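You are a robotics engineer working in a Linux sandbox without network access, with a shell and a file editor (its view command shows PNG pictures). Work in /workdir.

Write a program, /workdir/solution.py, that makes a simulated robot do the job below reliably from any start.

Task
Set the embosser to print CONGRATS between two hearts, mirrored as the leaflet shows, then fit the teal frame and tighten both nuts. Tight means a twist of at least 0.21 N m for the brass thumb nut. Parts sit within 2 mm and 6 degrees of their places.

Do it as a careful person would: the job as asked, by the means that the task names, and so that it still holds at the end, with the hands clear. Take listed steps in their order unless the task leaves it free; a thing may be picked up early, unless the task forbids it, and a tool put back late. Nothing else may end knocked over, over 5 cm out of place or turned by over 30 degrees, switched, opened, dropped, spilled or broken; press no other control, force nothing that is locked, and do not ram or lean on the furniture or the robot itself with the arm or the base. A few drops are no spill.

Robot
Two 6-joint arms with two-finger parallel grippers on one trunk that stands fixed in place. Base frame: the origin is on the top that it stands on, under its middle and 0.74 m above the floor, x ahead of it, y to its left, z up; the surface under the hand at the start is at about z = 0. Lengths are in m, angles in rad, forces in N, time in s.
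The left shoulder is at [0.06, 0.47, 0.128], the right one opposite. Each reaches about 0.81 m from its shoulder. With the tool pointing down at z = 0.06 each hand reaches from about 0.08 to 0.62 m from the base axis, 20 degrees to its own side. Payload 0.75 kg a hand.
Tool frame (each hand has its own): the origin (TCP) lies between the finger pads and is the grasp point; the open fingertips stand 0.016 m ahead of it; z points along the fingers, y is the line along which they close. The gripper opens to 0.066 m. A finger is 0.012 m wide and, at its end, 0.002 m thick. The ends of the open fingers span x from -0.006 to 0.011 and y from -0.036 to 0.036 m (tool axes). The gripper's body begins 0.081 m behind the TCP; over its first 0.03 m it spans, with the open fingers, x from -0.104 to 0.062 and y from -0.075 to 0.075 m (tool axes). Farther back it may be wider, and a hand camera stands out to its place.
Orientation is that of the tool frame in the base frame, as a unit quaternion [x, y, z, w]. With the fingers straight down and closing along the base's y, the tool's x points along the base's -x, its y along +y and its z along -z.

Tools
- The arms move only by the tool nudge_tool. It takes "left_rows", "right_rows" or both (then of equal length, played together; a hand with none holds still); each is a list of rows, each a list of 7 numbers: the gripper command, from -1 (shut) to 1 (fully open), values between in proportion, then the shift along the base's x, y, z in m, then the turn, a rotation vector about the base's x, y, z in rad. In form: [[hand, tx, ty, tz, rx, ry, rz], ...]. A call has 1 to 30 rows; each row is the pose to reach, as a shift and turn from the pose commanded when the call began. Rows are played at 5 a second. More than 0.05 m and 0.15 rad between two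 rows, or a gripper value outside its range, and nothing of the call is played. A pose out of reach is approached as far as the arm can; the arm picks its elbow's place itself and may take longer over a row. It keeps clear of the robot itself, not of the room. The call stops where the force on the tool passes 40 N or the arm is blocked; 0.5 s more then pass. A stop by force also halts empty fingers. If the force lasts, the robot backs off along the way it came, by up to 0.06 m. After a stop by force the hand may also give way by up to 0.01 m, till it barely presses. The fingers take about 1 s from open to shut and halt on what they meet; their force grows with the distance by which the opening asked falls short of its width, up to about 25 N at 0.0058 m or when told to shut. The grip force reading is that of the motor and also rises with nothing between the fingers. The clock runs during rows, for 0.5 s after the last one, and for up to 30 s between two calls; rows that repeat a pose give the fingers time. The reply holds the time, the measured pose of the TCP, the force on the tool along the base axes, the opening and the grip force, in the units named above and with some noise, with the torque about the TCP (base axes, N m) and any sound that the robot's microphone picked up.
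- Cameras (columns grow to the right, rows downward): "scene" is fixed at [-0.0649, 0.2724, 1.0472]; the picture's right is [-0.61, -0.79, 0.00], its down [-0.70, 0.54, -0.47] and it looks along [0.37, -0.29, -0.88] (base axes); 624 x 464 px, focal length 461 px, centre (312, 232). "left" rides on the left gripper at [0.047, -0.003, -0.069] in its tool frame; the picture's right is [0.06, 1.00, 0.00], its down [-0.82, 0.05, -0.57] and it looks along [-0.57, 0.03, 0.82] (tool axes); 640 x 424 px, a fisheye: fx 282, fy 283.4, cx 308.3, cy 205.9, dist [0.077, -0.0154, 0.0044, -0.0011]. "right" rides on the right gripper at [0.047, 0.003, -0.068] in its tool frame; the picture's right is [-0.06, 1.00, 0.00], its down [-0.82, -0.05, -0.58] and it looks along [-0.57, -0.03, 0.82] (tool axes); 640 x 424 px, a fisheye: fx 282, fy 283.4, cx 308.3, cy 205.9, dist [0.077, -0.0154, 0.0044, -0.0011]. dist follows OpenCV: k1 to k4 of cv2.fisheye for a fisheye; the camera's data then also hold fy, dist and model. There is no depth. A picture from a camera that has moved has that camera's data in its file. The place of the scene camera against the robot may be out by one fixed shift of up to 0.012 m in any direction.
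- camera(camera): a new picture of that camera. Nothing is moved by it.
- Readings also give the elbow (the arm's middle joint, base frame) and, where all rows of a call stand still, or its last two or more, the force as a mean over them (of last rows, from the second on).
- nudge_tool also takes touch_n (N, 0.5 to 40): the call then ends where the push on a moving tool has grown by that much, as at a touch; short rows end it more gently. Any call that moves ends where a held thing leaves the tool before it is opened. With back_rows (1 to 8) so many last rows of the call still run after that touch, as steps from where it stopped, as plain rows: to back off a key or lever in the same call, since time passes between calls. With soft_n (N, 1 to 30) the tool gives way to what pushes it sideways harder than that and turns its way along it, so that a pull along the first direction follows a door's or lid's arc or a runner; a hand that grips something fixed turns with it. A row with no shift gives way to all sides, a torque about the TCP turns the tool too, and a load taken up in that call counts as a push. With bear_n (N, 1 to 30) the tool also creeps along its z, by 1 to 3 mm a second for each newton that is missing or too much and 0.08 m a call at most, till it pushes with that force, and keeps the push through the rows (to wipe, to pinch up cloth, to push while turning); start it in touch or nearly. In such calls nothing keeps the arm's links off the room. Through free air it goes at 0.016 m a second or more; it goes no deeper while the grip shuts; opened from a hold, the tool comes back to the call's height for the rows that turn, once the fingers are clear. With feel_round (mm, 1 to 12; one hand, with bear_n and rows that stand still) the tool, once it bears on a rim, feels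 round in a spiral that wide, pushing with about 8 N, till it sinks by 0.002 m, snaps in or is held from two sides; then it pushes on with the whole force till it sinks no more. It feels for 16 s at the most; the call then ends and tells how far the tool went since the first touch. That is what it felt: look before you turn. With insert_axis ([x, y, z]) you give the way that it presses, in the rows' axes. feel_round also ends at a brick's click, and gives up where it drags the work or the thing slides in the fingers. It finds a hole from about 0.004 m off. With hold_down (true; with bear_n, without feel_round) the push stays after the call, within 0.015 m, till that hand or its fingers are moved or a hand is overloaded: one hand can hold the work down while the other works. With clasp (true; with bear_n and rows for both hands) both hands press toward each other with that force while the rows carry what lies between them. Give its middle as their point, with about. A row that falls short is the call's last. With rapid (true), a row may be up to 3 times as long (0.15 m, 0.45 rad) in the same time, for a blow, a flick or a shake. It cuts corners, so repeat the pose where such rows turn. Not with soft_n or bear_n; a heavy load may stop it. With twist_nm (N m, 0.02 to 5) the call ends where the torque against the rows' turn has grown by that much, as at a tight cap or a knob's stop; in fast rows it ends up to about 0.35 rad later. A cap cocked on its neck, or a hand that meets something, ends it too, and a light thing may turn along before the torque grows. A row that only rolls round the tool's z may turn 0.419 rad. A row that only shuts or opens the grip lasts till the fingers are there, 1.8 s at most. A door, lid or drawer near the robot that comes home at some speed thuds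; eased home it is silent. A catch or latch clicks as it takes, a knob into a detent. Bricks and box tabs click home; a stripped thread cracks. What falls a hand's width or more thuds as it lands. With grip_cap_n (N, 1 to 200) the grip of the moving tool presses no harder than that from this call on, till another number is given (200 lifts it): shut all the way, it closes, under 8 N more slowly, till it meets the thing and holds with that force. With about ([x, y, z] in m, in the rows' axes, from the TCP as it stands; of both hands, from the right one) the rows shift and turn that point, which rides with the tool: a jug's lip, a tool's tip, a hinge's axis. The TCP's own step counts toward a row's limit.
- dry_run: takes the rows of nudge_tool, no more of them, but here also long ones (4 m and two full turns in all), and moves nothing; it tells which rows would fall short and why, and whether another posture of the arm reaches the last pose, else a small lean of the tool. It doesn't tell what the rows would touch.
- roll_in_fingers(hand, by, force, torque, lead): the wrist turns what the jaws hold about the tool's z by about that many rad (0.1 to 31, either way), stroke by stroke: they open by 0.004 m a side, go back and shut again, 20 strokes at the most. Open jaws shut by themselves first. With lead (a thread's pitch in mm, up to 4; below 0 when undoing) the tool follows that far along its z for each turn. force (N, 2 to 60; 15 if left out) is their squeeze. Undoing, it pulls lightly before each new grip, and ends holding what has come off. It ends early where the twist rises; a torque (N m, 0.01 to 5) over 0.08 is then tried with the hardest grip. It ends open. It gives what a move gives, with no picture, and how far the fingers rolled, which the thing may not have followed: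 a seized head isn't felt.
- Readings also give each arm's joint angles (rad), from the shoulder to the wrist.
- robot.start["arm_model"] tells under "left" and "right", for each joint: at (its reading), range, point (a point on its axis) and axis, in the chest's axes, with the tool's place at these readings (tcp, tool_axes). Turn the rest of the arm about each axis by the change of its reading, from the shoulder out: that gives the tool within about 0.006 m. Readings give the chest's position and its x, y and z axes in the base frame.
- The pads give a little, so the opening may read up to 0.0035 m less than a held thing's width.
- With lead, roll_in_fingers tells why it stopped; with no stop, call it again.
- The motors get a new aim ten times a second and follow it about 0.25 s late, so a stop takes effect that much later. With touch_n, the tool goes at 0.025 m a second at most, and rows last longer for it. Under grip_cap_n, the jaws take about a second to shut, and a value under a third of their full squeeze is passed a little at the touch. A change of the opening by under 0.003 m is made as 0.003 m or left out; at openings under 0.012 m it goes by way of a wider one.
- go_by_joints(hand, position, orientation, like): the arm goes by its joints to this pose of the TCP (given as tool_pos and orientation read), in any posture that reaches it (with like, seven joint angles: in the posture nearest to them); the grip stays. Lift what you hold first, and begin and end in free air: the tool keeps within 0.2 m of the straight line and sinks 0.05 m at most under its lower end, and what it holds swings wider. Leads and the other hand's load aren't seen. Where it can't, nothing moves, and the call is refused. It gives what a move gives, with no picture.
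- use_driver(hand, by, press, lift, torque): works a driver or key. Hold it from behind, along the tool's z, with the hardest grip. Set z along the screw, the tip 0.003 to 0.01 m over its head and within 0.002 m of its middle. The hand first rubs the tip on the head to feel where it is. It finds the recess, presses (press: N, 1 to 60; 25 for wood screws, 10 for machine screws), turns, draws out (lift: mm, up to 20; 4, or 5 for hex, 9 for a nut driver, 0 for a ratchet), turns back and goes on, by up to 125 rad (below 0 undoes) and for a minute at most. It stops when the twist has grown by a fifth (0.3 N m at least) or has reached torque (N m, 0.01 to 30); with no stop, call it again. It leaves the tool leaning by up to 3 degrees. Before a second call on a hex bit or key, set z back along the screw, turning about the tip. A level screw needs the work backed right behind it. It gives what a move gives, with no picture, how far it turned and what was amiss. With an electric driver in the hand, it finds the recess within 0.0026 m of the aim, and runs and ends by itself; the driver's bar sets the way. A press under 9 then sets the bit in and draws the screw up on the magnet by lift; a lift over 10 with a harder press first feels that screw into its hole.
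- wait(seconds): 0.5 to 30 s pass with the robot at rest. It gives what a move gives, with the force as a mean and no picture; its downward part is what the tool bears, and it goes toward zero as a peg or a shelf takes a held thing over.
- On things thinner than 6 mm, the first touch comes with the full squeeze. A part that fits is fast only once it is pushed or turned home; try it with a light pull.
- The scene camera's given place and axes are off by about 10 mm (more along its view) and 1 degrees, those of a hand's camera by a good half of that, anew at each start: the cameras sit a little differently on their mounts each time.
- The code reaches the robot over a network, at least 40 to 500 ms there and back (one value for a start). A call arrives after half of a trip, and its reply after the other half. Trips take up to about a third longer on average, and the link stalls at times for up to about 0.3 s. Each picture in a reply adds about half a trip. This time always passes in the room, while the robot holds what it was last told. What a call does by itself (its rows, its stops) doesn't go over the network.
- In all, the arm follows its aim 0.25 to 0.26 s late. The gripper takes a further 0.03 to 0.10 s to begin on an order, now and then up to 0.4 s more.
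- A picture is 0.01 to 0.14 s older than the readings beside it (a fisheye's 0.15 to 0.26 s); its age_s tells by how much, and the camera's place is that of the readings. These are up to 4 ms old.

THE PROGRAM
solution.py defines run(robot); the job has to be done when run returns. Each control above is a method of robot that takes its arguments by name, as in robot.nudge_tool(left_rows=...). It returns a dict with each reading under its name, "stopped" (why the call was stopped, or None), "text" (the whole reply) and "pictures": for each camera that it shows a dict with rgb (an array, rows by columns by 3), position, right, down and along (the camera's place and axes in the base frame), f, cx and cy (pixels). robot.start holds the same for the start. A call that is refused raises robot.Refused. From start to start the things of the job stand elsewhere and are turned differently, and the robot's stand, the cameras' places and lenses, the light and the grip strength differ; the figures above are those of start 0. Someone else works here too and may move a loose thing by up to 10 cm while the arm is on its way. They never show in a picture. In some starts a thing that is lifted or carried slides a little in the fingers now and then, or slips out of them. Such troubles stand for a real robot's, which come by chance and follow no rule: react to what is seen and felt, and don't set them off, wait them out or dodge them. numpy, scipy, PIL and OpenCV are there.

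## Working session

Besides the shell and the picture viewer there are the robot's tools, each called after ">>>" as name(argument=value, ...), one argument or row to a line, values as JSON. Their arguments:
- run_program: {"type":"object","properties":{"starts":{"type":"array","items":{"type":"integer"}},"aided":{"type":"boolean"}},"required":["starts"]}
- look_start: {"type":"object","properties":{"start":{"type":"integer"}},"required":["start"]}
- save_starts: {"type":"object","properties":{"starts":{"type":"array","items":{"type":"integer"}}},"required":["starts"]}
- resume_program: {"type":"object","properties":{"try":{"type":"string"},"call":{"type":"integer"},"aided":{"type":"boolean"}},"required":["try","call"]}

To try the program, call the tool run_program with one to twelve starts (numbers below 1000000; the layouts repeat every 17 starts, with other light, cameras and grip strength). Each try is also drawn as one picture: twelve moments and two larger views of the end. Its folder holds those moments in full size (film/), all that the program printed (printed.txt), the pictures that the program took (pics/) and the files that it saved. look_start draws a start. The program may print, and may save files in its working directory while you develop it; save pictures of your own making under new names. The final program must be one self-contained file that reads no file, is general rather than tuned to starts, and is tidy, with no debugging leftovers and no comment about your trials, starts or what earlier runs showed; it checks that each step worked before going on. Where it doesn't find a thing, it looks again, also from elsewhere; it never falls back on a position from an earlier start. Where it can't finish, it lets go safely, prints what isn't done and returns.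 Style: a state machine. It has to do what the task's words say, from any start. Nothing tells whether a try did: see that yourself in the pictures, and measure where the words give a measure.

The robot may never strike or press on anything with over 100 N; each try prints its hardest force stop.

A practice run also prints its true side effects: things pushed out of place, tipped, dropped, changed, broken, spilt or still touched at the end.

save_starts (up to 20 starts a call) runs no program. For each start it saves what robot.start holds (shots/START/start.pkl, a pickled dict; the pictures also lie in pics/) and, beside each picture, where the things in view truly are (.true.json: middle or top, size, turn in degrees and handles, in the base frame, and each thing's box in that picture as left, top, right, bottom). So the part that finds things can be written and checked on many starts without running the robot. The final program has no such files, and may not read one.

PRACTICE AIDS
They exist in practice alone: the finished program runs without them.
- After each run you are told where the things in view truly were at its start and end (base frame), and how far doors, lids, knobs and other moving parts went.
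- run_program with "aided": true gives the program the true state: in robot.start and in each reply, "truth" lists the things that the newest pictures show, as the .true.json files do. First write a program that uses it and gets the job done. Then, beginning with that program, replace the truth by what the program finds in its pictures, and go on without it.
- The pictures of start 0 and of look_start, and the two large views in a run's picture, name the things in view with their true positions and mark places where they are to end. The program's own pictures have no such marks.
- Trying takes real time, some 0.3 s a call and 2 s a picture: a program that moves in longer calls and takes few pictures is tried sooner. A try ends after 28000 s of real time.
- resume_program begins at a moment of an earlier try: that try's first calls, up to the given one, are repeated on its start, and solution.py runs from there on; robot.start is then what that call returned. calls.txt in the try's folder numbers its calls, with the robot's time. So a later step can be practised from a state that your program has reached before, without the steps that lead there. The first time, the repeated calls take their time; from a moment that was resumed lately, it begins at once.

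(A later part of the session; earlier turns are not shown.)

View /workdir/dev/a.png

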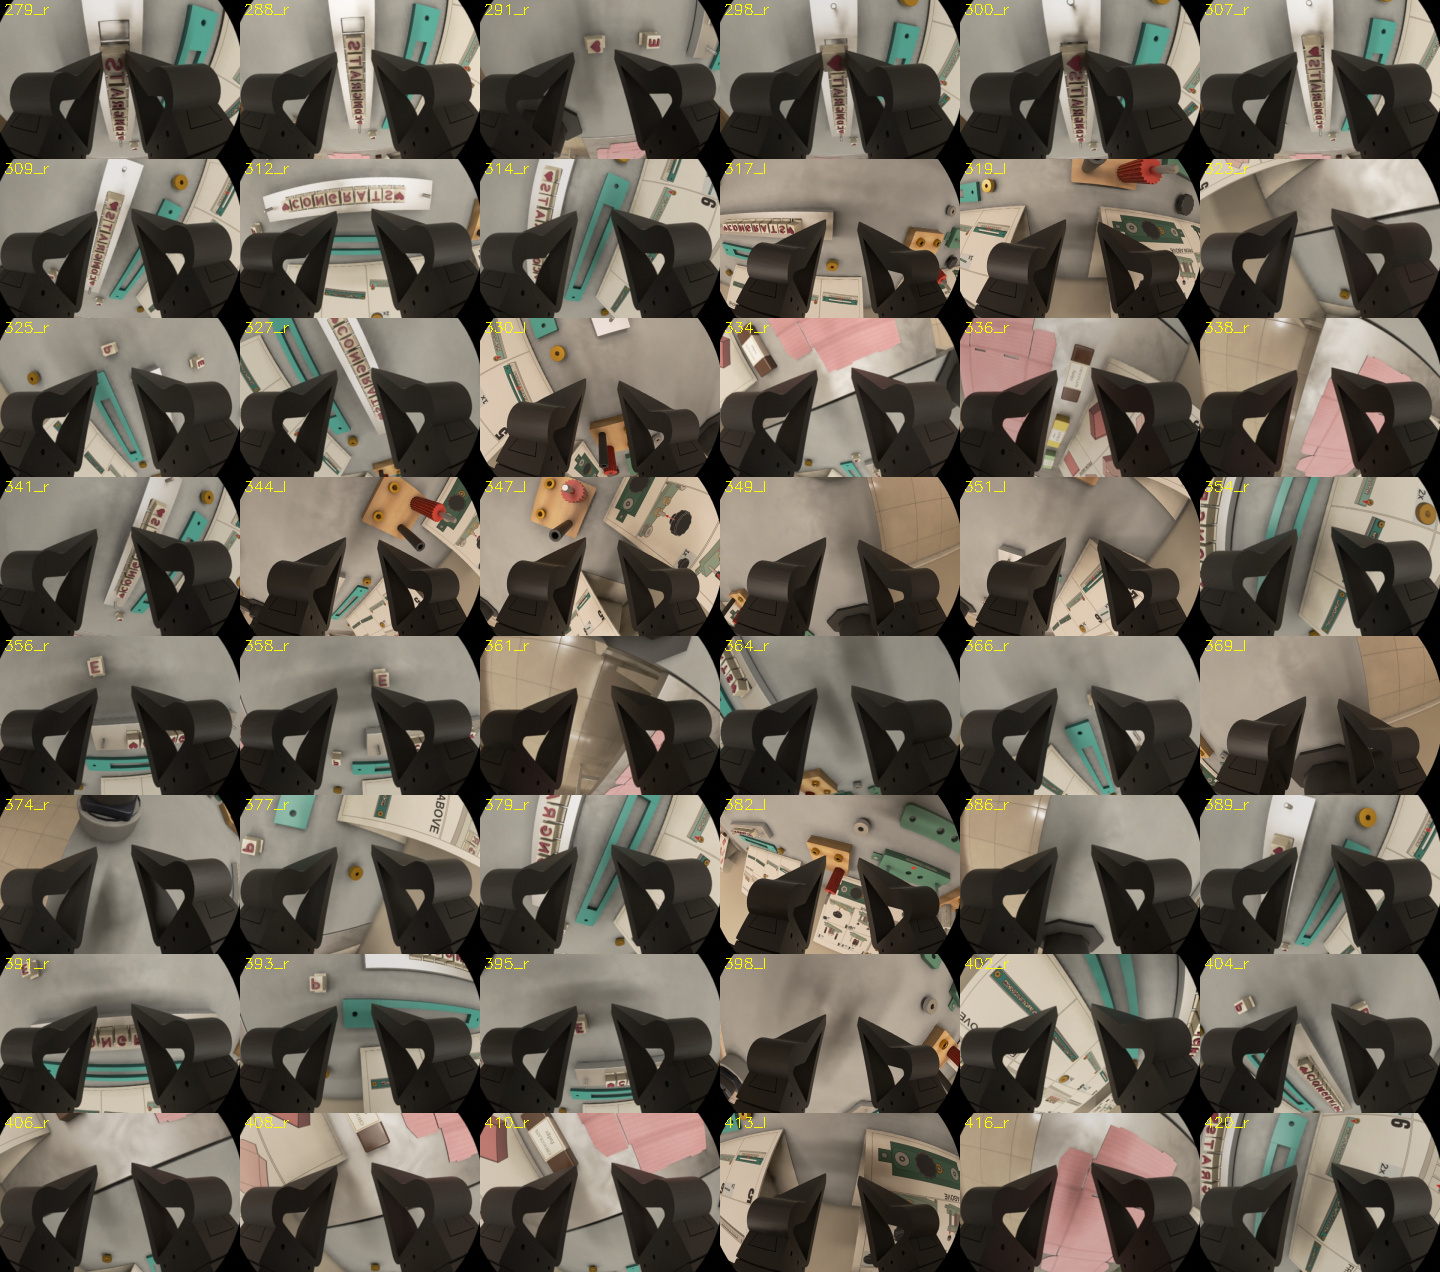

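```bash
cd /workdir && sed -n 25,389p src/i_job.py
```

```text
        self.steps = list_steps()
        self.state = State.FIND_RAIL
        self.step = self.part = self.grip = self.origin = None
        self.arm = self.right
        self.lean = np.eye(4)               # of the tool on a nut that is at the end of its reach
        self.parked = set()
        self.surveyed = self.row_checked = False
        self.looks = 0                      # taken in the present search
        self.shunned = []                   # poses of the tool at which a grip has failed
        self.mishaps, self.bumped = 0, False
        self.trouble = None

    def run(self):
        while self.state is not State.DONE:
            try:
                self.state = getattr(self, self.state.name.lower())()
            except (Interrupted, self.robot.Refused, np.linalg.LinAlgError) as reason:
                print(f"{self.state.name}: {reason}")
                self.bumped = isinstance(reason, Bumped)
                self.mishaps += BUMP_MISHAPS if self.bumped else 1
                self.state = State.RECOVER if self.mishaps < MOST_MISHAPS + 2 * BUMP_MISHAPS else State.DONE
        for step in self.steps:
            if not step.done:
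                print(f"not done: {step.name}")
        print(self.trouble or "the job is done")

    def give_up(self, trouble):
        self.trouble = trouble
        return State.FINISH

    # -- moving about

    def room(self, arm=None):
        return Room(self.scene, arm or self.arm)

    def holding(self):
        return self.part is not None and self.part.carrier is self.arm

    def travel(self, arm, q):
        if q is None:
            raise Interrupted(f"the {arm.side} arm cannot reach")
        self.parked.discard(arm)
        arm.follow(self.room(arm).route(q, arm.opening))

    def rise(self, arm, height=HOVER):
        arm.follow([list(np.linspace(arm.q, self.room(arm).lifted(arm.q, height), 4)[1:])], 0.06, touching=True)

    def park(self, arm):
        if arm not in self.parked:
            self.travel(arm, arm.solve(flat(0.3, arm.shoulder[1], 0, 0.27) @ DOWN))
            self.parked.add(arm)

    def take_turn(self, arm):
        """Gives the table to one arm."""
        self.park(self.left if arm is self.right else self.right)
        self.arm = arm

    def look_from_afar(self, arm, target, distance, yaws=(0,)):
        q = self.room(arm).vantage(np.array([*target[:2], 0]), distance, yaws)
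        if q is None:
            return None
        self.travel(arm, q)
        return self.scene.observe(arm)

    # -- finding things

    def find_rail(self):
        """Finds the rail, the frame and the leaflet: at first, and again if one of them has been moved."""
        scene, found = self.scene, set()
        self.mishaps += 1
        if self.mishaps > MOST_MISHAPS:
            return self.give_up("the rail or the frame was lost from sight too often")
        if not self.holding():
            self.take_turn(self.right)
        for x, y, distance in OVERVIEWS:
            view = self.look_from_afar(self.arm, (x, y), distance)
            if view is None:
                continue
            if scene.frame and scene.frame.carrier or scene.frame in view.seen or scene.find_frame(view):
                found.add("frame")
            if scene.rail in view.seen or "frame" in found and scene.find_rail(view):
                found.add("rail")
            if len(found) == 2 and scene.find_leaflet(view):
                break
        if len(found) < 2 or not scene.leaflet:
            return self.give_up("the rail, the frame or the leaflet was not found")
        return State.CHOOSE if self.surveyed else State.SURVEY

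    def survey(self):
        for arm in self.scene.arms:
            self.take_turn(arm)
            if arm is self.left:
                self.scene.doubt_heading(self.right)
            for target in LOOKOUTS[arm.side]:
                view = self.look_from_afar(arm, target, 0.27)
                if view:
                    self.scene.find_leaflet(view)
                    self.scene.find_clutter(view)
        self.surveyed = True
        return State.CHOOSE

    def missing(self):
        """The kinds of the parts that are still to be fitted, and are not known to stand anywhere."""
        wanted = collections.Counter(step.kind for step in self.steps if not step.part and step.kind != "frame")
        return list(wanted - collections.Counter(part.kind for part in self.scene.loose()))

    def search(self):
        """Looks for missing parts from one more place; in time, from closer up and from other sides."""
        self.looks += 1
        if self.looks > MOST_LOOKS:
            return self.give_up("not found: " + ", ".join(map(name_of, self.missing())))
        if self.looks % 15 == 8 and self.missing() != ["nut"]:
            self.scene.doubt_readings([part for part in self.scene.loose() if part.kind != "nut"])
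        target = self.scene.likeliest_hiding_place()
        distance = 0.2 if self.looks < 20 else 0.16
        yaws = np.roll([0, -1.2, 1.2], self.looks // 6)
        for arm in (self.left, self.right) if target[1] > 0.03 else (self.right, self.left):
            if Room(self.scene, arm, alone=True).vantage(target * (1, 1, 0), distance, yaws) is not None:
                self.take_turn(arm)
                self.look_from_afar(arm, target, distance, yaws)
                break
        return State.CHOOSE

    # -- fetching

    def choose(self):
        scene = self.scene
        if self.holding():
            return State.CARRY if self.grip.direct else State.RELAY
        if scene.frame is None:
            return State.FIND_RAIL
        step = next((step for step in self.steps if not step.done), None)
        if step is None or step.kind == "frame" and not self.row_checked:
            return State.CHECK
        if step is not self.step:
            self.step, self.shunned = step, []
        if step.tries > 12:
            return self.give_up(f"{step.name} could not be fitted")
        if step.part:
            self.part = step.part
            return State.RUN_DOWN if step.verified else State.VERIFY
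        if self.missing():
            return State.SEARCH
        self.looks = 0
        parts = [scene.frame] if step.kind == "frame" else [part for part in scene.loose() if part.kind == step.kind]
        for part, home in itertools.product(parts, step.homes if step.may_be_home else ()):
            miss = np.abs(gap(scene.rail.pose() @ home, part.pose()))
            if np.all(miss < [3 * MM, 3 * MM, step.rest + 3 * MM, 0.1, 0.1, 0.27]):
                self.part, step.part, step.home = part, part, home
                step.may_be_home = step.screwed         # a nut on its thread must not be lifted off again
                part.put(self.place(step.rest / 2), IN_PLACE + spread(0, 0, step.rest / 2, 0, 0, 0), scene.rail)
                return State.VERIFY
        parts = [part for part in parts if part.kind == "nut" and is_fallen(part.pose())] or parts
        home = apply(scene.rail.pose(), step.homes[0][:3, 3])
        plans = [(plan_grip(scene, step, part.pose(), [part], shun=self.shunned), part) for part in parts]
        plans = [(grip.cost + 3 * np.linalg.norm(part.position() - home), grip, part) for grip, part in plans if grip]
        if not plans:
            print(f"the part for {step.name} cannot be gripped where it seems to be")
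            step.tries += 4
            for part in parts:
                scene.forget(part)
            return State.CHOOSE
        _, self.grip, self.part = min(plans, key=lambda plan: plan[0])
        return State.APPROACH

    def approach(self):
        """Hovers over the part, and makes sure that it is still there."""
        grip, part = self.grip, self.part
        self.take_turn(grip.arm)
        self.step.tries += 0.5
        self.shunned.append(grip.arm.tool_at(grip.q))
        expected = part.position()
        grip.arm.set_opening(grip.opening)
        self.travel(grip.arm, self.room().lifted(grip.q, HOVER))
        view = self.scene.observe(grip.arm)
        if part not in view.seen:
            self.scene.forget(part)
            return State.CHOOSE
        q = grip.arm.solve(part.pose() @ grip.hold, grip.q, roll_slack=0.13)
        if part.kind != self.step.kind or np.linalg.norm(part.position() - expected) > 0.015 or q is None or \
                np.abs(q - grip.q).max() > 0.15 or \
                Room(self.scene, grip.arm, [part]).clearance([grip.arm.tool_at(q)], grip.opening) < 0:
            self.shunned.pop()
            return State.CHOOSE
        grip.q = q
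        return State.GRASP

    def grasp(self):
        arm, part, step = self.arm, self.part, self.step
        step.tries += 0.5
        goal = arm.tool_at(self.grip.q)
        arm.follow([list(np.linspace(arm.q, self.room().lifted(self.grip.q, 0.02), 3)[1:]), [self.grip.q]], 0.05)
        if np.linalg.norm(gap(arm.pose(), goal)[:3]) > 1.2 * MM:
            arm.settle(goal, 1.2 * MM)
        arm.set_opening(0)
        if abs(arm.opening - JAWS.get(step.kind, TILE_JAWS).width + 1.5 * MM) > 3.5 * MM:
            raise Interrupted(f"the fingers did not close on the part for {step.name}")
        self.shunned.pop()
        self.origin, step.may_be_home = part.pose(), True
        # the pads centre the part between them and square it up
        local = inv(arm.pose()) @ part.pose()
        square = inv(self.grip.hold)
        pitch = rotvec(local[:3, :3] @ square[:3, :3].T)[1]
        local = pose(rot(Y_AXIS * pitch) @ square[:3, :3], local[:3, 3] * (1, 0, 1))
        sides = adjoint(inv(pose(local[:3, :3])))
        part.put(arm.pose() @ local, sides @ spread(*mm(1, 0.4, 1), 0.008, 0.015, 0.008) @ sides.T, arm)
        self.rise(arm)
        return State.CHOOSE

    def relay(self):
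        """Sets the part down where it can be gripped in the way that fitting it needs."""
        arm, part, held = self.arm, self.part, self.part.local
        self.grip.direct = False
        spot = plan_relay(self.scene, self.step, arm, part)
        if spot is None:
            return self.give_up(f"there is no free place to set down the part for {self.step.name}")
        self.bring_over(spot, 2 * HOVER)
        self.scene.observe(arm)
        swivelled = tilt_of(inv(held) @ part.local) > 0.2 and self.step.tries < 10
        if swivelled or self.room().distances(apply(spot, [5 * MM * UP]))[0] < 0.025:
            self.step.tries += 0.5
            return State.RELAY
        self.set_down(spot)
        if is_fallen(self.origin):
            self.scene.forget(part)
        return State.CHOOSE

    def bring_over(self, spot, height=HOVER):
        q = self.arm.solve(spot @ inv(self.part.local), roll_slack=0.2)
        self.travel(self.arm, q if q is None else self.room().lifted(q, height))

    def set_down(self, spot):
        arm, part = self.arm, self.part
        arm.glide(shift(z=5 * MM) @ spot @ inv(part.local))
        if part.position()[2] > spot[2, 3] + 12 * MM:
            raise Interrupted("something is in the way")
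        arm.glide(shift(z=-1 * MM) @ spot @ inv(part.local), 0.02, touching=True)
        T = part.pose()
        arm.set_opening(JAWS.get(self.step.kind, TILE_JAWS).openings[1])
        part.put(flat(*T[:2, 3], yaw_of(T)), on_table(2 * MM, 0.05))
        self.rise(arm)

    # -- fitting

    def place(self, height):
        """The pose of the part at some height over its home."""
        return self.scene.rail.pose() @ shift(z=height) @ self.step.home

    def height(self):
        """How high the part's highest key point is over its home."""
        points = np.c_[self.step.key_points, np.zeros(len(self.step.key_points))]
        return apply(inv(self.place(0)) @ self.part.pose(), points)[:, 2].max()

    def carry(self):
        arm, part, step, scene = self.arm, self.part, self.step, self.scene
        finish = best_home(scene, step, arm, inv(part.local))
        if finish is None:
            return State.RELAY
        step.home = finish[1]
        self.bring_over(self.place(step.mouth + 4 * MM), 0.026)
        step.tries += 0.5
        return self.hindrance() or State.SEAT

    def sees_rail(self, view):
        return any(self.scene.rail in (thing, thing.carrier) for thing in view.seen)

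    def hindrance(self):
        """Measures the held part and the rail; gives the state that has to come first if either is amiss."""
        view = self.scene.observe(self.arm)
        if not self.sees_rail(view):
            return State.FIND_RAIL
        swivelled = tilt_of(self.grip.hold @ self.part.local) > 0.15
        if swivelled or self.part not in view.seen and self.step.tries < 6:
            return State.RELAY
        return None

    def line_up(self, offset):
        """Trims the wrist until the shoulder alone would take the part into the mouth."""
        arm, step = self.arm, self.step
        for slack in np.linspace(1, 1.5, 12) * step.slack:
            goal = self.place(step.mouth) @ shift(*offset)
            if step.kind == "nut":
                goal[:3, :3] = self.part.pose()[:3, :3]
            turns, (x, y, _, yaw) = arm.fine_step(self.part.pose(), goal)
            points = step.key_points @ goal[:2, :2].T
            misses = ((x, y) + yaw * points[:, ::-1] * (-1, 1)) @ goal[:2, :2]
            if np.abs(misses).max() < slack:
                return True
            if np.abs(turns[arm.WRIST]).max() > 0.03:
                return False
            arm.turn_joints(turns, arm.WRIST)
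        return False

    def sink_to(self, height):
        """Moves the part up or down by the shoulder alone, which keeps it in line."""
        arm = self.arm
        lever = (adjoint(shift(*-self.part.position())) @ arm.chain(arm.q)[1])[2, 1]
        arm.turn_joints(np.eye(6)[1] * (height - self.height()) / lever, arm.SHOULDER)

    def seat(self):
        arm, part, step, scene = self.arm, self.part, self.step, self.scene
        for attempt in range(10):
            arm.glide(self.place(step.mouth + 4 * MM) @ inv(part.local), 0.04)
            if state := self.hindrance():
                self.rise(arm)
                return state
            offset = rot(UP * 2.4 * attempt)[:2, 0] * 0.25 * MM * max(attempt - 1, 0) ** 0.7       # on a spiral
            if self.height() < step.mouth + 1 * MM or not self.line_up(offset):
                continue
            for beyond in (1.3 * MM, 2.8 * MM):
                self.sink_to(step.mouth - step.catch - beyond)
                if step.kind in ("frame", "nut"):
                    scene.observe(arm)
                if self.height() < step.mouth - step.catch:
                    return State.RELEASE
            scene.rail.doubt(on_table(0.5 * MM, 0.004))
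            self.sink_to(step.mouth + 4 * MM)
        self.rise(arm)
        return State.RELAY

    def release(self):
        """Lowers the engaged part all the way, and lets go."""
        arm, part, step, scene = self.arm, self.part, self.step, self.scene
        if self.height() > step.rest + 8 * MM:
            arm.glide(self.place(step.rest + 1 * MM) @ inv(part.local), 0.015, touching=True)
        self.sink_to(step.rest)
        arm.set_opening(JAWS.get(step.kind, TILE_JAWS).openings[1])
        scene.rail.doubt(on_table(0.5 * MM, 0.004))
        part.put(self.place(step.rest), IN_PLACE, scene.rail)
        step.part = part
        self.rise(arm)
        return State.VERIFY

    def sight(self, part):
        """Whether a part on the rail shows: from here, or else from two other places."""
        for yaws in (None, (0, 0.6, -0.6), (1.2, -1.2, 0.6)):
            view = self.look_from_afar(self.arm, part.position(), 0.15, yaws) if yaws else self.scene.observe(self.arm)
            if view and part is not self.scene.frame and not (part in view.seen and view.attempts[part].share > 0.8):
                self.scene.track(view, part, 0.0, [(np.eye(4), anyhow(2 * MM, 0.08))])
            if view and part in view.seen:
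                return True
        return False

    def verify(self):
        """Looks whether the part is home (a nut: on its stud), and if so counts it as fitted."""
        part, step, scene = self.part, self.step, self.scene
        sighted = self.sight(part)
        if not sighted and not self.sees_rail(scene.observe(self.arm)):
            return State.FIND_RAIL
        if not sighted or not step.is_home(part, step.rest):
            self.take_back(step)
            return State.CHOOSE
        step.verified, step.done = True, step.kind != "nut"
        if part is scene.frame:
            scene.pin_frame(step.home)
        return State.CHOOSE

    def take_back(self, step):
        """The step's part is not in its place."""
        self.scene.forget(step.part)
        step.part, step.verified, step.done = None, False, False
        step.tries += 0.5

    # -- tightening
```

```bash
cd /workdir && python3 - <<'EOF'
import cv2,numpy as np
P='/workdir/runs/047_start207/pics/%s.png'
def c(n,x,y,w=140,h=110):
    im=cv2.imread(P%n)[max(y-h//2,0):max(y-h//2,0)+h,x-w//2:x+w//2]; im=cv2.resize(im,None,fx=3.4,fy=3.4,interpolation=cv2.INTER_CUBIC); cv2.putText(im,n,(3,18),0,.6,(0,255,255),2); return im
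a=[c('298_right',305,150),c('300_right',305,150),c('307_right',305,130),c('309_right',305,130),c('312_right',420,105),c('317_left',225,185)]
cv2.imwrite('/workdir/dev/a.png',np.vstack([np.hstack(a[:3]),np.hstack(a[3:])]))
EOF
sed -n 200,420p src/f_scene.py; sed -n 1,33p src/h_steps.py; sed -n 38,60p src/h_steps.py; grep -n "^IN_PLACE\|^MOST_\|^NUDGE\|^SHOVES" -A1 src/*.py
```

```text
            self.nut_lost |= thing.kind == "nut"
            self.unseen += 10 * closeness(thing.position(), 0.07)
            self.visits *= 1 - closeness(thing.position(), 0.1)
        thing.put(thing.pose(), np.eye(6))

    def likeliest_hiding_place(self):
        """The middle of the stretch of table that most needs a look."""
        cells = CELLS.reshape(-1, 3)
        covered = hidden(cells, 100 * UP, self.clutter + self.leaflet.boxes()).reshape(self.unseen.shape)
        score = cv2.GaussianBlur(self.unseen * ~covered, (0, 0), 2.2, borderType=cv2.BORDER_CONSTANT)
        target = cells[np.argmax(score * 0.3 ** self.visits)]
        self.visits += closeness(target, 0.05)
        return target

    def pin_frame(self, home):
        """On its studs the frame has next to no play, and the countersinks of its holes show."""
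        self.frame.put(self.rail.pose() @ home, spread(*mm(0.3, 0.3, 0.1), 0.001, 0.0005, 0.002), self.rail)
        self.frame.outline = frame_outline(4.5 * MM, "teal on white")

    def doubt_heading(self, arm):
        """One arm alone cannot tell an error of its first joint from a turn of all things about that joint."""
        way, twist = np.eye(len(self.belief.cov))[arm.slot.start], arm.sensitivity()[:, arm.slot.start]
        for thing in self.things():
            way[thing.slot] = adjoint(inv(thing.pose())) @ twist
        self.belief.cov += (1.3 * DEG) ** 2 * np.outer(way, way)

    # -- following known things

    def measure_mount(self, arm, rgb):
        """Finds how the camera sits on its hand, from the fingers that it sees."""
        fingers = Thing(self.belief, "fingers", finger_outline(arm.opening), np.eye(4), anyhow(0.2 * MM, 0.002), arm)
        T, H = self.belief.expect(fingers, arm.camera)
        photo, best = Photo(rgb, arm.lens), None
        for leap in sorted(itertools.product(mm(0, -8, 8), mm(0, -8, 8), mm(0, -11, 11, -22, 22)), key=np.linalg.norm):
            fit = fit_outline(photo, fingers.outline, shift(*leap) @ T, H @ self.belief.cov @ H.T, starts=300)
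            if fit and (best is None or fit.count * fit.share > best.count * best.share):
                best = fit
            if best and best.share > 0.93 and best.count > 115:
                break
        if best and best.share > 0.6:
            self.belief.absorb(fingers, arm.camera, best)

    def riders(self, view, carrier):
        """The things that ride on the carrier and are large enough in the picture to be measured."""
        return [thing for thing in self.things()
                if thing.carrier is carrier and (thing is self.frame or view.sharpness(thing.position()) > 1)]

    def blockers(self, thing, T, riders):
        """The boxes of other things that may hide the thing at T, in its axes."""
        others = [other for other in self.things() if other not in (thing, self.rail, *riders)]
        if thing in self.parts:
            others = [other for other in others
                      if other not in self.parts or np.linalg.norm(other.position() - T[:3, 3]) < 0.12]
        return [box for other in others for box in
                moved_boxes(NUT_SOLID if other.kind == "nut" else other.outline.boxes, inv(T) @ other.pose())]

    def fit(self, view, thing, leap=np.eye(4), extra=0.0, starts=80, riders=()):
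        T, H = self.belief.expect(thing, view.arm.camera)
        cov = 2 * H @ self.belief.cov @ H.T + anyhow(0.15 * MM, 0.001) + extra
        outline = thing.outline
        for rider in riders:
            outline = outline.joined(rider.outline, rider.local)
        blockers = self.blockers(thing, thing.pose() @ leap, riders)
        fit = fit_outline(view.photo, outline, T @ leap, cov, blockers, starts=starts)
        glyph = thing.carrier in self.arms and self.glyphs.get(thing.kind)
        if fit and glyph and glyph.likeness(view.photo, fit.T) < 0.72:
            fit.count = fit.share = 0       # seen edge-on, any letter's outline would fit any straight edge
        return fit

    def track(self, view, thing, stray=0.0, leaps=(), share=0.55, count=30, riders=()):
        """Measures a thing near where it is believed to be: it may have strayed a little, or made one of the leaps.
        Together with its riders it is measured only roughly, but no single edge can mislead."""
        fit = self.fit(view, thing, extra=stray, riders=riders)
        if fit and (fit.share < (share if thing.carrier in self.arms else 0.8) or fit.share_of(ACROSS, 1.0) < 0.5):
            to_beat = fit.count + 4
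            for leap, cov in leaps:
                other = self.fit(view, thing, leap, cov, riders=riders)
                if other and other.count > to_beat and other.share > fit.share + 0.03:
                    fit, stray, to_beat = other, cov, other.count
        view.attempts[thing] = fit
        if not fit or fit.share < share or fit.count < count:
            return
        T, H = self.belief.expect(thing, view.arm.camera)
        surprise, expected = pose_to_step(inv(T) @ fit.T), H @ self.belief.cov @ H.T + anyhow(0.15 * MM, 0.003)
        if np.any(stray) and surprise @ np.linalg.solve(expected, surprise) > 25:
            thing.doubt(stray + np.outer(surprise, surprise))
        self.belief.absorb(thing, view.arm.camera, fit, 4 if riders else 1)
        view.seen.add(thing)

    def observe(self, arm):
        """Takes a picture and brings everything that it shows up to date."""
        view = View(arm, arm.snap())
        riders = self.riders(view, self.rail) if self.rail else []
        if riders:
            self.track(view, self.rail, NUDGE, SHOVES, share=0.5, riders=riders)
        for thing in self.things():
            if thing.carrier in self.arms:
                thing.doubt(SLIDE / 40)
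                self.track(view, thing, SLIDE, slips(thing), share=0.5 if thing.kind in self.glyphs else 0.62)
            elif thing in riders and thing is not self.frame:
                thing.doubt(on_table(0.05 * MM, 0.002))
                self.track(view, thing, on_table(0.5 * MM, 0.02), share=0.62, count=20)
            elif thing in riders or riders and thing is self.rail:
                self.track(view, thing)
            elif thing in (self.rail, self.frame):
                self.track(view, thing, NUDGE, SHOVES)
        if self.leaflet:
            self.find_parts(view)
        return view

    def _best_of(self, view, thing, guesses, share, count, across=0):
        """Puts the thing at the guess (a pose and a doubt) that fits best, if any fits well."""
        before, riders, fits = thing.pose(), self.riders(view, thing), []
        for guess, cov in guesses:
            thing.put(guess, cov)
            fits.append((self.fit(view, thing, starts=300, riders=riders), guess, cov))
        fits = [(fit, guess, cov) for fit, guess, cov in fits
                if fit and fit.share > share and fit.count > count and fit.count_of(ACROSS) >= across]
        if not fits:
            thing.put(before, on_table(0.01, 0.05))
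            return False
        enough = 0.97 * max(fit.count * fit.share for fit, _, _ in fits)
        fit, guess, cov = next(entry for entry in fits if entry[0].count * entry[0].share >= enough)
        thing.put(guess, 4 * cov)
        self.belief.absorb(thing, view.arm.camera, fit, 4 if riders else 1)
        self.track(view, thing)
        return True

    # -- finding the large things

    @staticmethod
    def _teal_bars(view, z):
        """The poses that the frame may have, if it lies at this height."""
        for rays, whole in view.blobs("teal", 0.3):
            middle, width, length, yaw = extent(view.on_level(rays, z + FRAME_HEIGHT))
            if 0.03 < width < 0.085 and 0.22 < length < 0.42:
                slack = 0 if whole else max(0.32 - length, 0) / 2
                yield from (across_the_table(flat(*middle, yaw, z) @ shift(x)) for x in {-slack, 0, slack})

    def find_frame(self, view):
        """At first the frame lies on the table. If it is lost later, it may lie on other things, and tilted."""
        frame = self.frame or Thing(self.belief, "frame", frame_outline(), np.eye(4), np.eye(6))
        level, tilted = on_table(0.02, 0.06), spread(0.02, 0.02, 0.01, 0.12, 0.06, 0.06)
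        ways = [(0, level), (RAIL_TOP, level), (RAIL_TOP, tilted), (STUD_TOP, tilted)][:4 if self.rail else 1]
        if self._best_of(view, frame, [(T, cov) for z, cov in ways for T in self._teal_bars(view, z)], 0.65, 80):
            self.frame = frame
            return True
        return False

    def find_rail(self, view):
        rail = self.rail or Thing(self.belief, "rail", rail_outline(), np.eye(4), np.eye(6))
        if self.frame.carrier is rail:
            guesses = [(T @ shift(z=-RAIL_TOP), on_table(0.02, 0.06)) for T in self._teal_bars(view, RAIL_TOP)]
        else:
            best = view.sweep(rail.outline, (0.1, -0.5), (0.58, 0.2), np.arange(-120, -59, 2) * DEG, 2 * MM)
            guesses = [(best @ shift(k * POCKET_PITCH), on_table(3 * MM, 0.02)) for k in (-1, 0, 1)]
        if self._best_of(view, rail, guesses, 0.65, 100):
            self.rail = rail
            return True
        return False

    def find_leaflet(self, view):
        """Measures the leaflet. If it does not show where it is believed to be, looks for its foot and a side edge."""
        known = self.leaflet
        if known:
            self.track(view, known)
        if known not in view.seen:
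            self.leaflet, leaflet = None, Thing(self.belief, "leaflet", leaflet_outline(), np.eye(4), np.eye(6))
            behind = max(bar.position()[0] for bar in (self.rail, self.frame) if bar and not bar.carrier) + 0.025
            yaws = np.arange(-102, -77, 2) * DEG
            best = view.sweep(leaflet.outline, (behind, -0.45), (behind + 0.2, 0.15), yaws, 4 * MM)
            found = self._best_of(view, leaflet, [(best, spread(*mm(8, 4, 1), 0.03, 0.002, 0.02))], 0.75, 35, 10)
            self.leaflet = leaflet if found else known
        return self.leaflet in view.seen

    # -- finding tiles and nuts

    def _try_pose(self, view, outline, T, turn_sigma):
        """Fits a part that stands at about T; gives the fit and the pose that it finds."""
        camera = view.arm.camera.pose()
        reach = np.linalg.norm(T[:3, 3] - camera[:3, 3])
        cov = spread(*np.array([0.008, 0.008, 0.005]) * (reach + 0.08), 0.006, 0.006, turn_sigma)
        near = [box for thing in self.parts if 0.015 < np.linalg.norm(thing.position() - T[:3, 3]) < 0.07
                for box in thing.boxes()]
        fit = fit_outline(view.photo, outline, inv(camera) @ T, cov, moved_boxes(near, inv(T)), starts=12)
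        return fit, fit and camera @ fit.T

    def _read_tile(self, view, points, z):
        middle = points.mean(0)
        scores = self.templates @ standard(view.photo.sample("red", view.pixels(middle + 1.15 * Glyph.PATCH)))
        best = None
        for index in np.argsort(-scores.max(1))[:3]:
            if scores[index].max() < max(0.55, scores.max() - 0.1):
                break
            glyph = list(self.glyphs.values())[index]
            guess = flat(*middle[:2], self.YAWS[scores[index].argmax()], z) @ shift(*-glyph.middle)
            fit, T = self._try_pose(view, glyph.outline, guess, 0.12)
            if fit and glyph.letter == "O":
                fit, T = max((self._try_pose(view, glyph.outline, guess @ flat(0, 0, turn * DEG), 0.15)
                              for turn in range(0, 180, 22)), key=lambda entry: entry[0].count if entry[0] else 0)
            if fit and fit.share_of(BODY) > 0.3:
                likeness = glyph.likeness(view.photo, fit.T)
                if likeness > 0.75 and (best is None or likeness > best.score):
                    best = Sighting(likeness, fit.share, glyph.letter, glyph.outline, fit, T)
        return best

    def _read_upright_nut(self, view, points, z):
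        fit, T = self._try_pose(view, self.nut_outline, flat(*extent(points)[0], 0, z), 0.001)
        if not fit or fit.share_of(BODY) < 0.6:
            return None
        uv = view.arm.lens.project(apply(fit.T, mm(1.5, 8)[:, None, None] * RING + NUT_HEIGHT * UP))
        bore, face = np.median(view.photo.sample("brass", uv) + view.photo.sample("light", uv), 1)
        return Sighting(fit.share, fit.share, "nut", self.nut_outline, fit, T) if face - bore > 0.15 else None

    def _read_nut(self, view, points, z):
        upright = self._read_upright_nut(view, points, z)
        if self.nut_lost and not hidden(points[:1], 100 * UP, self.clutter, 0.02)[0]:
            if fallen := self.lies.fallen(view, points, z, upright is not None):
                score, T = fallen
                return Sighting(score, 1.0, "nut", Outline(NUT_BOXES), None, T)
        return upright


# ---------------------------------------------------------------- the steps, and how to grip for them

HOVER = 45 * MM
TURNING_OPENING = 38 * MM
THREAD_PITCH = 1 * MM


class Step:
    """One part to be fitted.

    homes: the poses on the rail that count; mouth: how far above its home it begins to engage;
    key points: those that have to be within the slack of their places by then;
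    catch: how far into the mouth it is surely engaged; rest: the height to which it then slides by itself.
    """

    def __init__(self, name, kind, homes, mouth, key_points, slack, catch=2.2 * MM, rest=0.0):
        self.name, self.kind, self.homes = name, kind, homes
        self.mouth, self.key_points, self.slack = mouth, np.array(key_points), slack
        self.catch, self.rest = catch, rest
        self.home = self.part = None
        self.may_be_home = self.verified = self.screwed = self.done = False
        self.tries = 0

    def is_home(self, part, raised=0.0):
        """Whether a part that rides on the rail is in its place, or at most so much above it."""
        off = inv(self.home) @ part.local
        heights = apply(off, np.c_[self.key_points, np.zeros(len(self.key_points))])[:, 2]
        square = self.kind == "nut" or abs(yaw_of(off)) < 6 * DEG
        return square and np.linalg.norm(off[:2, 3]) < 2.3 * MM and heights.max() < 1.25 * raised + 2.2 * MM


def list_steps():
    half_turns = [np.eye(4), flat(0, 0, math.pi)]
    steps = [Step(f"tile {index + 1} ({name_of(letter)})", letter,
                  [pocket(index) @ turn for turn in half_turns[:1 + (letter in SAME_UPSIDE_DOWN)]],
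                  RAIL_TOP - POCKET_FLOOR, mm(*itertools.product((-9, 9), (-14, 14))), 0.5 * MM)
             for index, letter in enumerate(WORD)]
    steps.append(Step("the frame", "frame", [shift(z=RAIL_TOP) @ turn for turn in half_turns],
                      STUD_TOP - RAIL_TOP, mm((-143, 0), (143, 0)), 0.55 * MM))
    for side, x in (("right", STUD_X), ("left", -STUD_X)):
        steps.append(Step(f"the {side} nut", "nut",
                          [flat(x, 0, turn, RAIL_TOP + FRAME_HEIGHT) for turn in np.arange(12) * 30 * DEG],
                          STUD_TOP - RAIL_TOP - FRAME_HEIGHT, mm((0, 0)), 0.5 * MM, 3 * MM, NUT_REST))
    return steps


class Jaws:
    """How a kind of part is gripped: its width, the openings to come with, where the pads go, from which sides,
    and how far the tool may lean if the part is to be fitted with that grip."""

    def __init__(self, width, openings, height, offset, turns, fitting_lean=0):
        self.width, self.openings = width * MM, mm(*openings)
        self.height, self.offset = height * MM, offset * MM
        self.turns, self.fitting_lean = np.array(turns) * DEG, fitting_lean * DEG
src/f_scene.py:8:NUDGE = on_table(2 * MM, 0.01)                              # and on the table
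src/f_scene.py-9-# the larger moves that are tried where a thing fits badly: each a step from its believed pose, and a doubt
src/f_scene.py:10:SHOVES = [(shift(x), on_table(3 * MM, 0.02)) for x in mm(0, -7, 7, -14, 14, -21, 21)]
src/f_scene.py-11-
--
src/i_job.py:12:IN_PLACE = spread(*mm(0.6, 0.6, 0.3), 0.005, 0.005, 0.03)
src/i_job.py-13-SEATING_TWIST = 0.1
--
src/i_job.py:16:MOST_MISHAPS, BUMP_MISHAPS, MOST_LOOKS = 25, 6, 50
src/i_job.py-17-
```

View /workdir/dev/a.png

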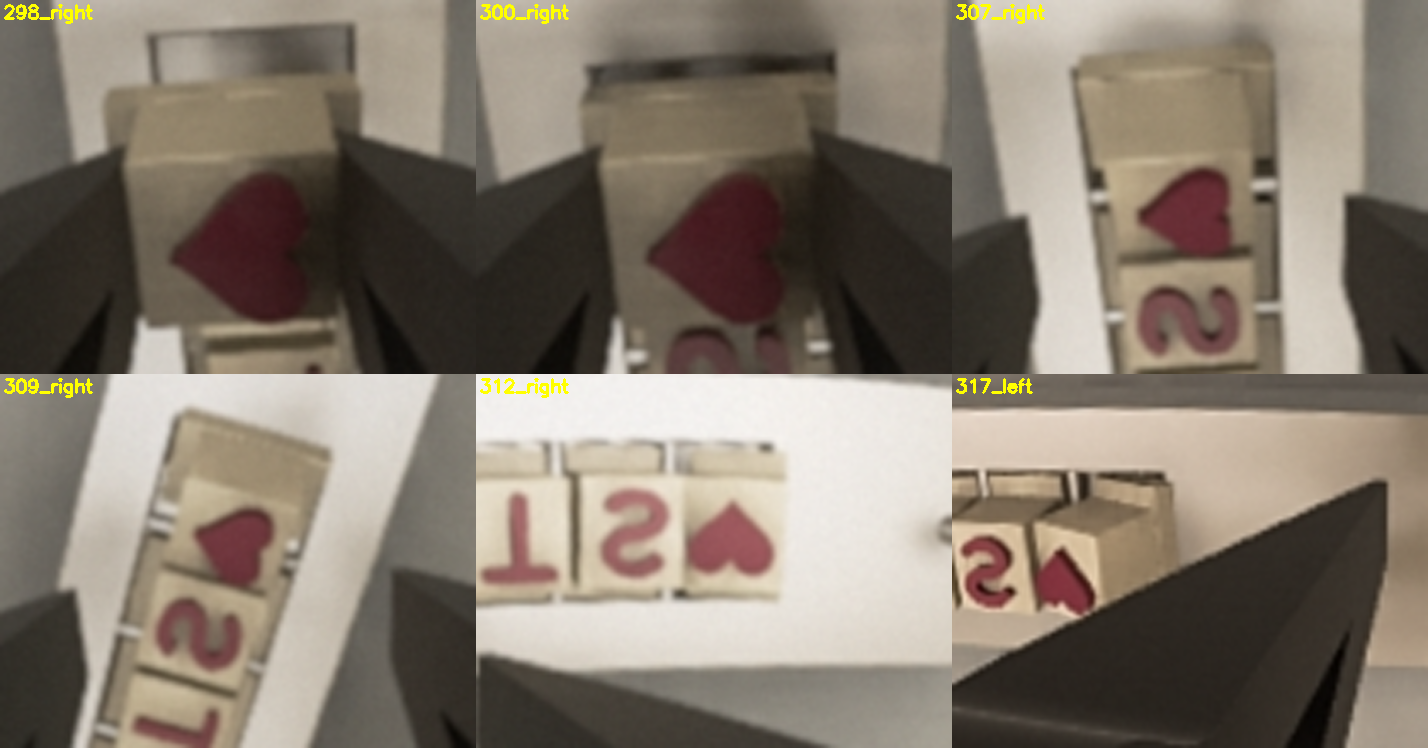

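```bash
cd /workdir && grep -n "^def plan_grip" -B42 -A42 src/h_steps.py | cut -d- -f2- | tail -90; sed -n 1,24p src/i_job.py; grep -n "^POCKET_FLOOR\|^RAIL_TOP\|POCKET_FLOOR *[,=]" src/c_parts.py; grep -n "def slips" -A14 src/f_scene.py; grep -n "def is_fallen" -A4 src/*.py; grep -n "class Thing" -A34 src/*.py | cut -d- -f3-; grep -n "def loose" -A3 src/f_scene.py;  grep -n "def forget" -A10 src/f_scene.py; grep -n "def find_parts" -A48 src/f_scene.py | cut -d- -f2-
```

```text
        for lean in np.array([12, 0, 23, -12, 34, -23]) * DEG:
            for turn in self.turns if tilt > 170 * DEG else (0, math.pi):
                hold = middle @ self.hold(heading + turn, 0, lean)
                left = tilt_of(laying(hold))
                if left < tilt - 20 * DEG:
                    yield hold, 3 * abs(lean) + 5 * left, False


def laying(hold):
    """The most upright pose in which a nut that is held so can be let go on the table, with the hand clear of it.
    From 12 degrees off, the nut falls into its rest by itself."""
    poses = [lying(hold[:3, 1] * tilt * DEG) for tilt in (0, 12, -12, 46, -46, 90, -90, 102, -102, 180)]
    return next((T for T in poses if (T @ hold)[2, 2] < 0 and -0.72 < (T @ hold)[2, 0] < 0.68), poses[-1])


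TILE_JAWS = Jaws(18.5, (38, 32, 27), 15, 2.5, (0, 90, 180, 270))
JAWS = {"frame": Jaws(44, (58, 52), 6.5, 2.5, (0, 180)), "nut": Jaws(28, (46, 40, 35), 7, 4, range(0, 360, 20), 15)}


class Grip:
    def __init__(self, arm, q, hold, opening, direct, cost):
        self.arm, self.q, self.hold, self.opening, self.direct, self.cost = arm, q, hold, opening, direct, cost


def strain(q):
    """A cost for a nearly straight elbow, a tightly folded one, and a wrist that is rolled nearly to its stop."""
    return 12 * max(0.85 - q[2], 0) + 60 * max(SAFE_FOLD - fold_margin(q), 0) + 3 * max(abs(q[5]) - 2.8, 0)


def best_home(scene, step, arm, hold):
    """The cost of fitting a part that is held so, and the home to take it to; None if the arm cannot.
    The camera should look along the rail: over its empty pockets, or from its end."""
    options = []
    for home in step.homes:
        q = arm.solve(scene.rail.pose() @ shift(z=step.mouth + 4 * MM) @ home @ hold)
        heading = yaw_of(home @ hold @ DOWN)
        if q is not None and (step.kind == "nut" or abs(math.sin(heading)) < 0.3):
            wanted = math.pi if step.kind == "nut" and home[0, 3] > 0 else 0
            options.append((strain(q) + abs(wrap(heading - wanted)), home))
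    return min(options, key=lambda option: option[0], default=None)


12, 23, -23, 34, -34, 42, -42), shun=()):
    """The best grip on a part that stands at T. A direct one takes it home; any other takes it to a better place."""
    jaws, best = JAWS.get(step.kind, TILE_JAWS), None
    for arm in scene.arms:
        room = Room(scene, arm, but, alone=True)
        for hold, effort, may_finish in jaws.righting_holds(T) if is_fallen(T) else jaws.holds(leans):
            if best and best.cost < effort + (0 if may_finish else 12):
                continue
            q = arm.solve(T @ hold, roll_slack=0.13)
            if q is None:
                continue
            finish = best_home(scene, step, arm, hold) if may_finish else None
            cost = strain(q) + effort + (finish[0] if finish else 12)
            cost += 0.15 * abs(q[5] - arm.q[5]) + sum(
                15 for tool in shun if np.linalg.norm(gap(tool, arm.tool_at(q)) * [1, 1, 1, 0.02, 0.02, 0.02]) < 0.008)
            if best and cost > best.cost:
                continue
            descent = np.linspace(room.lifted(q, HOVER), q, 4)
            if not arm.can_pass(descent):
                continue
            tools = [arm.tool_at(joints) for joints in descent]
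            cost += max(14 - min(room.distances(apply(tool, HAND_SKIN)).min() for tool in tools) / MM, 0)
            for rank, opening in enumerate(jaws.openings):
                clearance = room.clearance(tools, opening)
                total = cost + 0.6 * rank + 0.5 * max(7 - clearance / MM, 0) + 4 * max(2.5 - clearance / MM, 0)
                if clearance > 0 and (best is None or total < best.cost):
                    best = Grip(arm, q, hold, opening, finish is not None, total)
    return best


def plan_relay(scene, step, arm, part):
    """A free place on the table where the arm can set the part down, and from which a direct grip takes it home
    (a fallen nut: from which it can be righted further)."""
    room, hold = Room(scene, arm, [part]), inv(part.local)
    rest = laying(hold) if part.kind == "nut" else np.eye(4)
    opening = JAWS.get(step.kind, TILE_JAWS).openings[1]
    spots = np.array([(x, y, 0.005) for x in np.arange(0.14, 0.5, 0.015) for y in np.arange(-0.35, 0.12, 0.015)])
    spots = spots[np.linalg.norm((spots - arm.shoulder)[:, :2], axis=1) < 0.66]
    costs = np.linalg.norm(spots - part.position(), axis=1) + 10 * np.maximum(0.05 - room.distances(spots), 0)
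    for other in scene.arms:
        costs += 4 * np.maximum(np.linalg.norm((spots - other.shoulder)[:, :2], axis=1) - 0.55, 0)
    found = []
    for spot in spots[np.argsort(costs)[:240:3]]:


# ---------------------------------------------------------------- the job

State = enum.Enum("State", "FIND_RAIL SURVEY CHOOSE SEARCH APPROACH GRASP RELAY CARRY SEAT RELEASE "
                           "VERIFY RUN_DOWN TIGHTEN CHECK RECOVER FINISH DONE")

OVERVIEWS = [(0.39, -0.17, 0.36), (0.33, -0.15, 0.3), (0.33, -0.3, 0.33), (0.3, -0.05, 0.33), (0.42, -0.22, 0.3)]
LOOKOUTS = {"right": [(0.3, -0.15), (0.18, -0.08), (0.07, -0.18), (0.11, -0.29), (0.22, -0.34), (0.3, -0.52),
                      (0.38, -0.4), (0.52, -0.48), (0.55, -0.39)],
            "left": [(0.36, -0.05), (0.48, 0.1), (0.35, 0.15), (0.22, 0.1), (0.1, 0.12)]}
IN_PLACE = spread(*mm(0.6, 0.6, 0.3), 0.005, 0.005, 0.03)
SEATING_TWIST = 0.1
HARDEST_TWIST, HARD_STROKES = 0.4, 7
PROVING_TWISTS = [0.28] * 2 + [0.26] * 3 + [0.24] * 4 + [0.22] * 6      # N m; 0.21 is tight
MOST_MISHAPS, BUMP_MISHAPS, MOST_LOOKS = 25, 6, 50


class Job:
    """The state machine: each state is a method that gives the next state."""

    def __init__(self, robot):
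        self.robot, self.scene = robot, Scene(robot)
        self.right, self.left = self.scene.arms
6:RAIL_TOP, POCKET_FLOOR, POCKET_PITCH = 20 * MM, 13.6 * MM, 20.97 * MM
13:def slips(thing):
14-    """The like for a held thing, which may also swivel between the pads."""
15-    pads = inv(thing.local) @ shift(z=10 * MM)
16-    return [(pads @ pose(rot(Y_AXIS * angle)) @ inv(pads), 4 * SLIDE + anyhow(1.5 * MM, 0.06))
17-            for angle in (0, 0.2, -0.2, 0.4, -0.4, 0.6, -0.6, 0.8, -0.8)]
18-
19-
20-def closeness(point, radius):
21-    return np.exp(-0.5 * np.sum((CELLS - point)[..., :2] ** 2, -1) / radius ** 2)
22-
23-
24-def corners(box):
25-    B, lo, hi = box
26-    return apply(B, list(itertools.product(*zip(lo, hi))))
27-
src/c_parts.py:81:def is_fallen(T):
src/c_parts.py-82-    return tilt_of(T) > 20 * DEG
src/c_parts.py-83-
src/c_parts.py-84-
src/c_parts.py-85-def leaflet_outline():
src/d_belief.py:47:class Thing:
    """Something rigid, placed relative to its carrier: the table (None), another thing or an arm."""

    def __init__(self, belief, kind, outline, local, cov, carrier=None):
        self.belief, self.kind, self.outline = belief, kind, outline
        self.local, self.carrier = local, carrier
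        self.quality = 0.0
        belief.enrol(self, cov)

    def pose(self):
        return self.local if self.carrier is None else self.carrier.pose() @ self.local

    def position(self):
        return self.pose()[:3, 3]

    def boxes(self):
        return moved_boxes(self.outline.boxes, self.pose())

    def sensitivity(self):
        S = np.zeros((6, len(self.belief.cov))) if self.carrier is None else self.carrier.sensitivity()
        S[:, self.slot] = adjoint(self.pose())
        return S

    def correct(self, step):
        self.local = self.local @ step_to_pose(step)

    def put(self, T, cov, carrier=None):
        """Forgets where it was: it is now at about T in the base frame, and rides on the carrier."""
        self.local, self.carrier = (T if carrier is None else inv(carrier.pose()) @ T), carrier
        self.belief.fade(self.slot, 0, cov)

    def doubt(self, cov):
        self.belief.fade(self.slot, 1, cov)


191:    def loose(self):
192-        return [part for part in self.parts if part.carrier is None]
193-
194-    def forget(self, thing):
194:    def forget(self, thing):
195-        """The thing is not where it was believed to be, but it will not be far."""
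196-        if thing is self.frame:
197-            self.frame = None
198-        elif thing in self.parts:
199-            self.parts.remove(thing)
200-            self.nut_lost |= thing.kind == "nut"
201-            self.unseen += 10 * closeness(thing.position(), 0.07)
202-            self.visits *= 1 - closeness(thing.position(), 0.1)
203-        thing.put(thing.pose(), np.eye(6))
204-
436:    def find_parts(self, view):
        """Updates the loose tiles and nuts from a picture: new ones, moved ones and ones that have gone."""
        skip = view.silhouette([corners(box) for thing in self.things() if thing.carrier or thing is self.leaflet
                                for box in thing.boxes() if thing is not self.frame or thing.carrier is view.arm], 2)
        missed, hints = self.loose(), []
        letters = "red", 0.16, 25.3 * MM, mm(7, 26), self._read_tile
        nuts = "yellow or glare", 0.42, 12 * MM, mm(16, 48), self._read_nut
        for channel, threshold, height, (least, most), read in (letters, nuts):
            for rays, whole in view.blobs(channel, threshold, skip):
                sightings, places = [], []
                for z in self._supports(view, rays.mean(0), height):
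                    points = view.on_level(rays, z + height)
                    _, width, length, _ = extent(points)
                    # from afar, a part behind the rail looks like one on it
                    if least < length < most and view.sharpness(points.mean(0)) > (0.9 if z else 0.6):
                        places.append(points.mean(0))
                        sightings.append(whole and least < width and read(view, points, z))
                sightings = [sighting for sighting in sightings if sighting]
                if sightings:
                    part = self._note(view, max(sightings, key=lambda sighting: sighting.score + sighting.share))
                    missed = [other for other in missed if other is not part]
                else:
                    hints += places[:1]
        for part in missed:
            box = part.pose(), mm(-14, -14, 18), mm(14, 14, 27)
            if view.sharpness(part.position()) > max(0.8, 0.7 * part.quality) and \
                    self._in_plain_sight(view, corners(box), part).all():
                patch = view.silhouette([corners(box)], 0)
                if part.kind != "nut" or np.sum(view.photo.channels["yellow"][patch] > 0.42) < 20:
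                    self.forget(part)
        self._update_unseen(view, hints)

    def _update_unseen(self, view, hints):
        """What was in plain sight hides nothing, except where a patch of red or brass could not be made out."""
        cells = CELLS.reshape(-1, 3)
        shown = np.all([self._in_plain_sight(view, cells + offset) for offset in
                        mm((17, 0, 8), (-17, 0, 8), (0, 17, 8), (0, -17, 8))], 0) & (view.sharpness(cells) > 0.7)
        self.unseen *= np.where(shown, 0.15, 1).reshape(self.unseen.shape)
        for place in hints:
            if all(np.linalg.norm((place - part.position())[:2]) > 0.02 for part in self.parts):
                self.unseen = np.maximum(self.unseen, 6 * closeness(place, 0.025))

    def _note(self, view, sighting):
        """Adds a part, or brings one up to date. A poor sighting does not overrule a good one."""
        score, share, kind, outline, fit, T = sighting
        quality = score * min(share / 0.8, 1) ** 2 * view.sharpness(T[:3, 3])
        known = [part for part in self.loose() if np.linalg.norm(apply(part.pose() - T, MIDDLE)[:2]) < 0.014]
        part = known[0] if known else Thing(self.belief, kind, outline, T, np.eye(6))
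        if not known:
```

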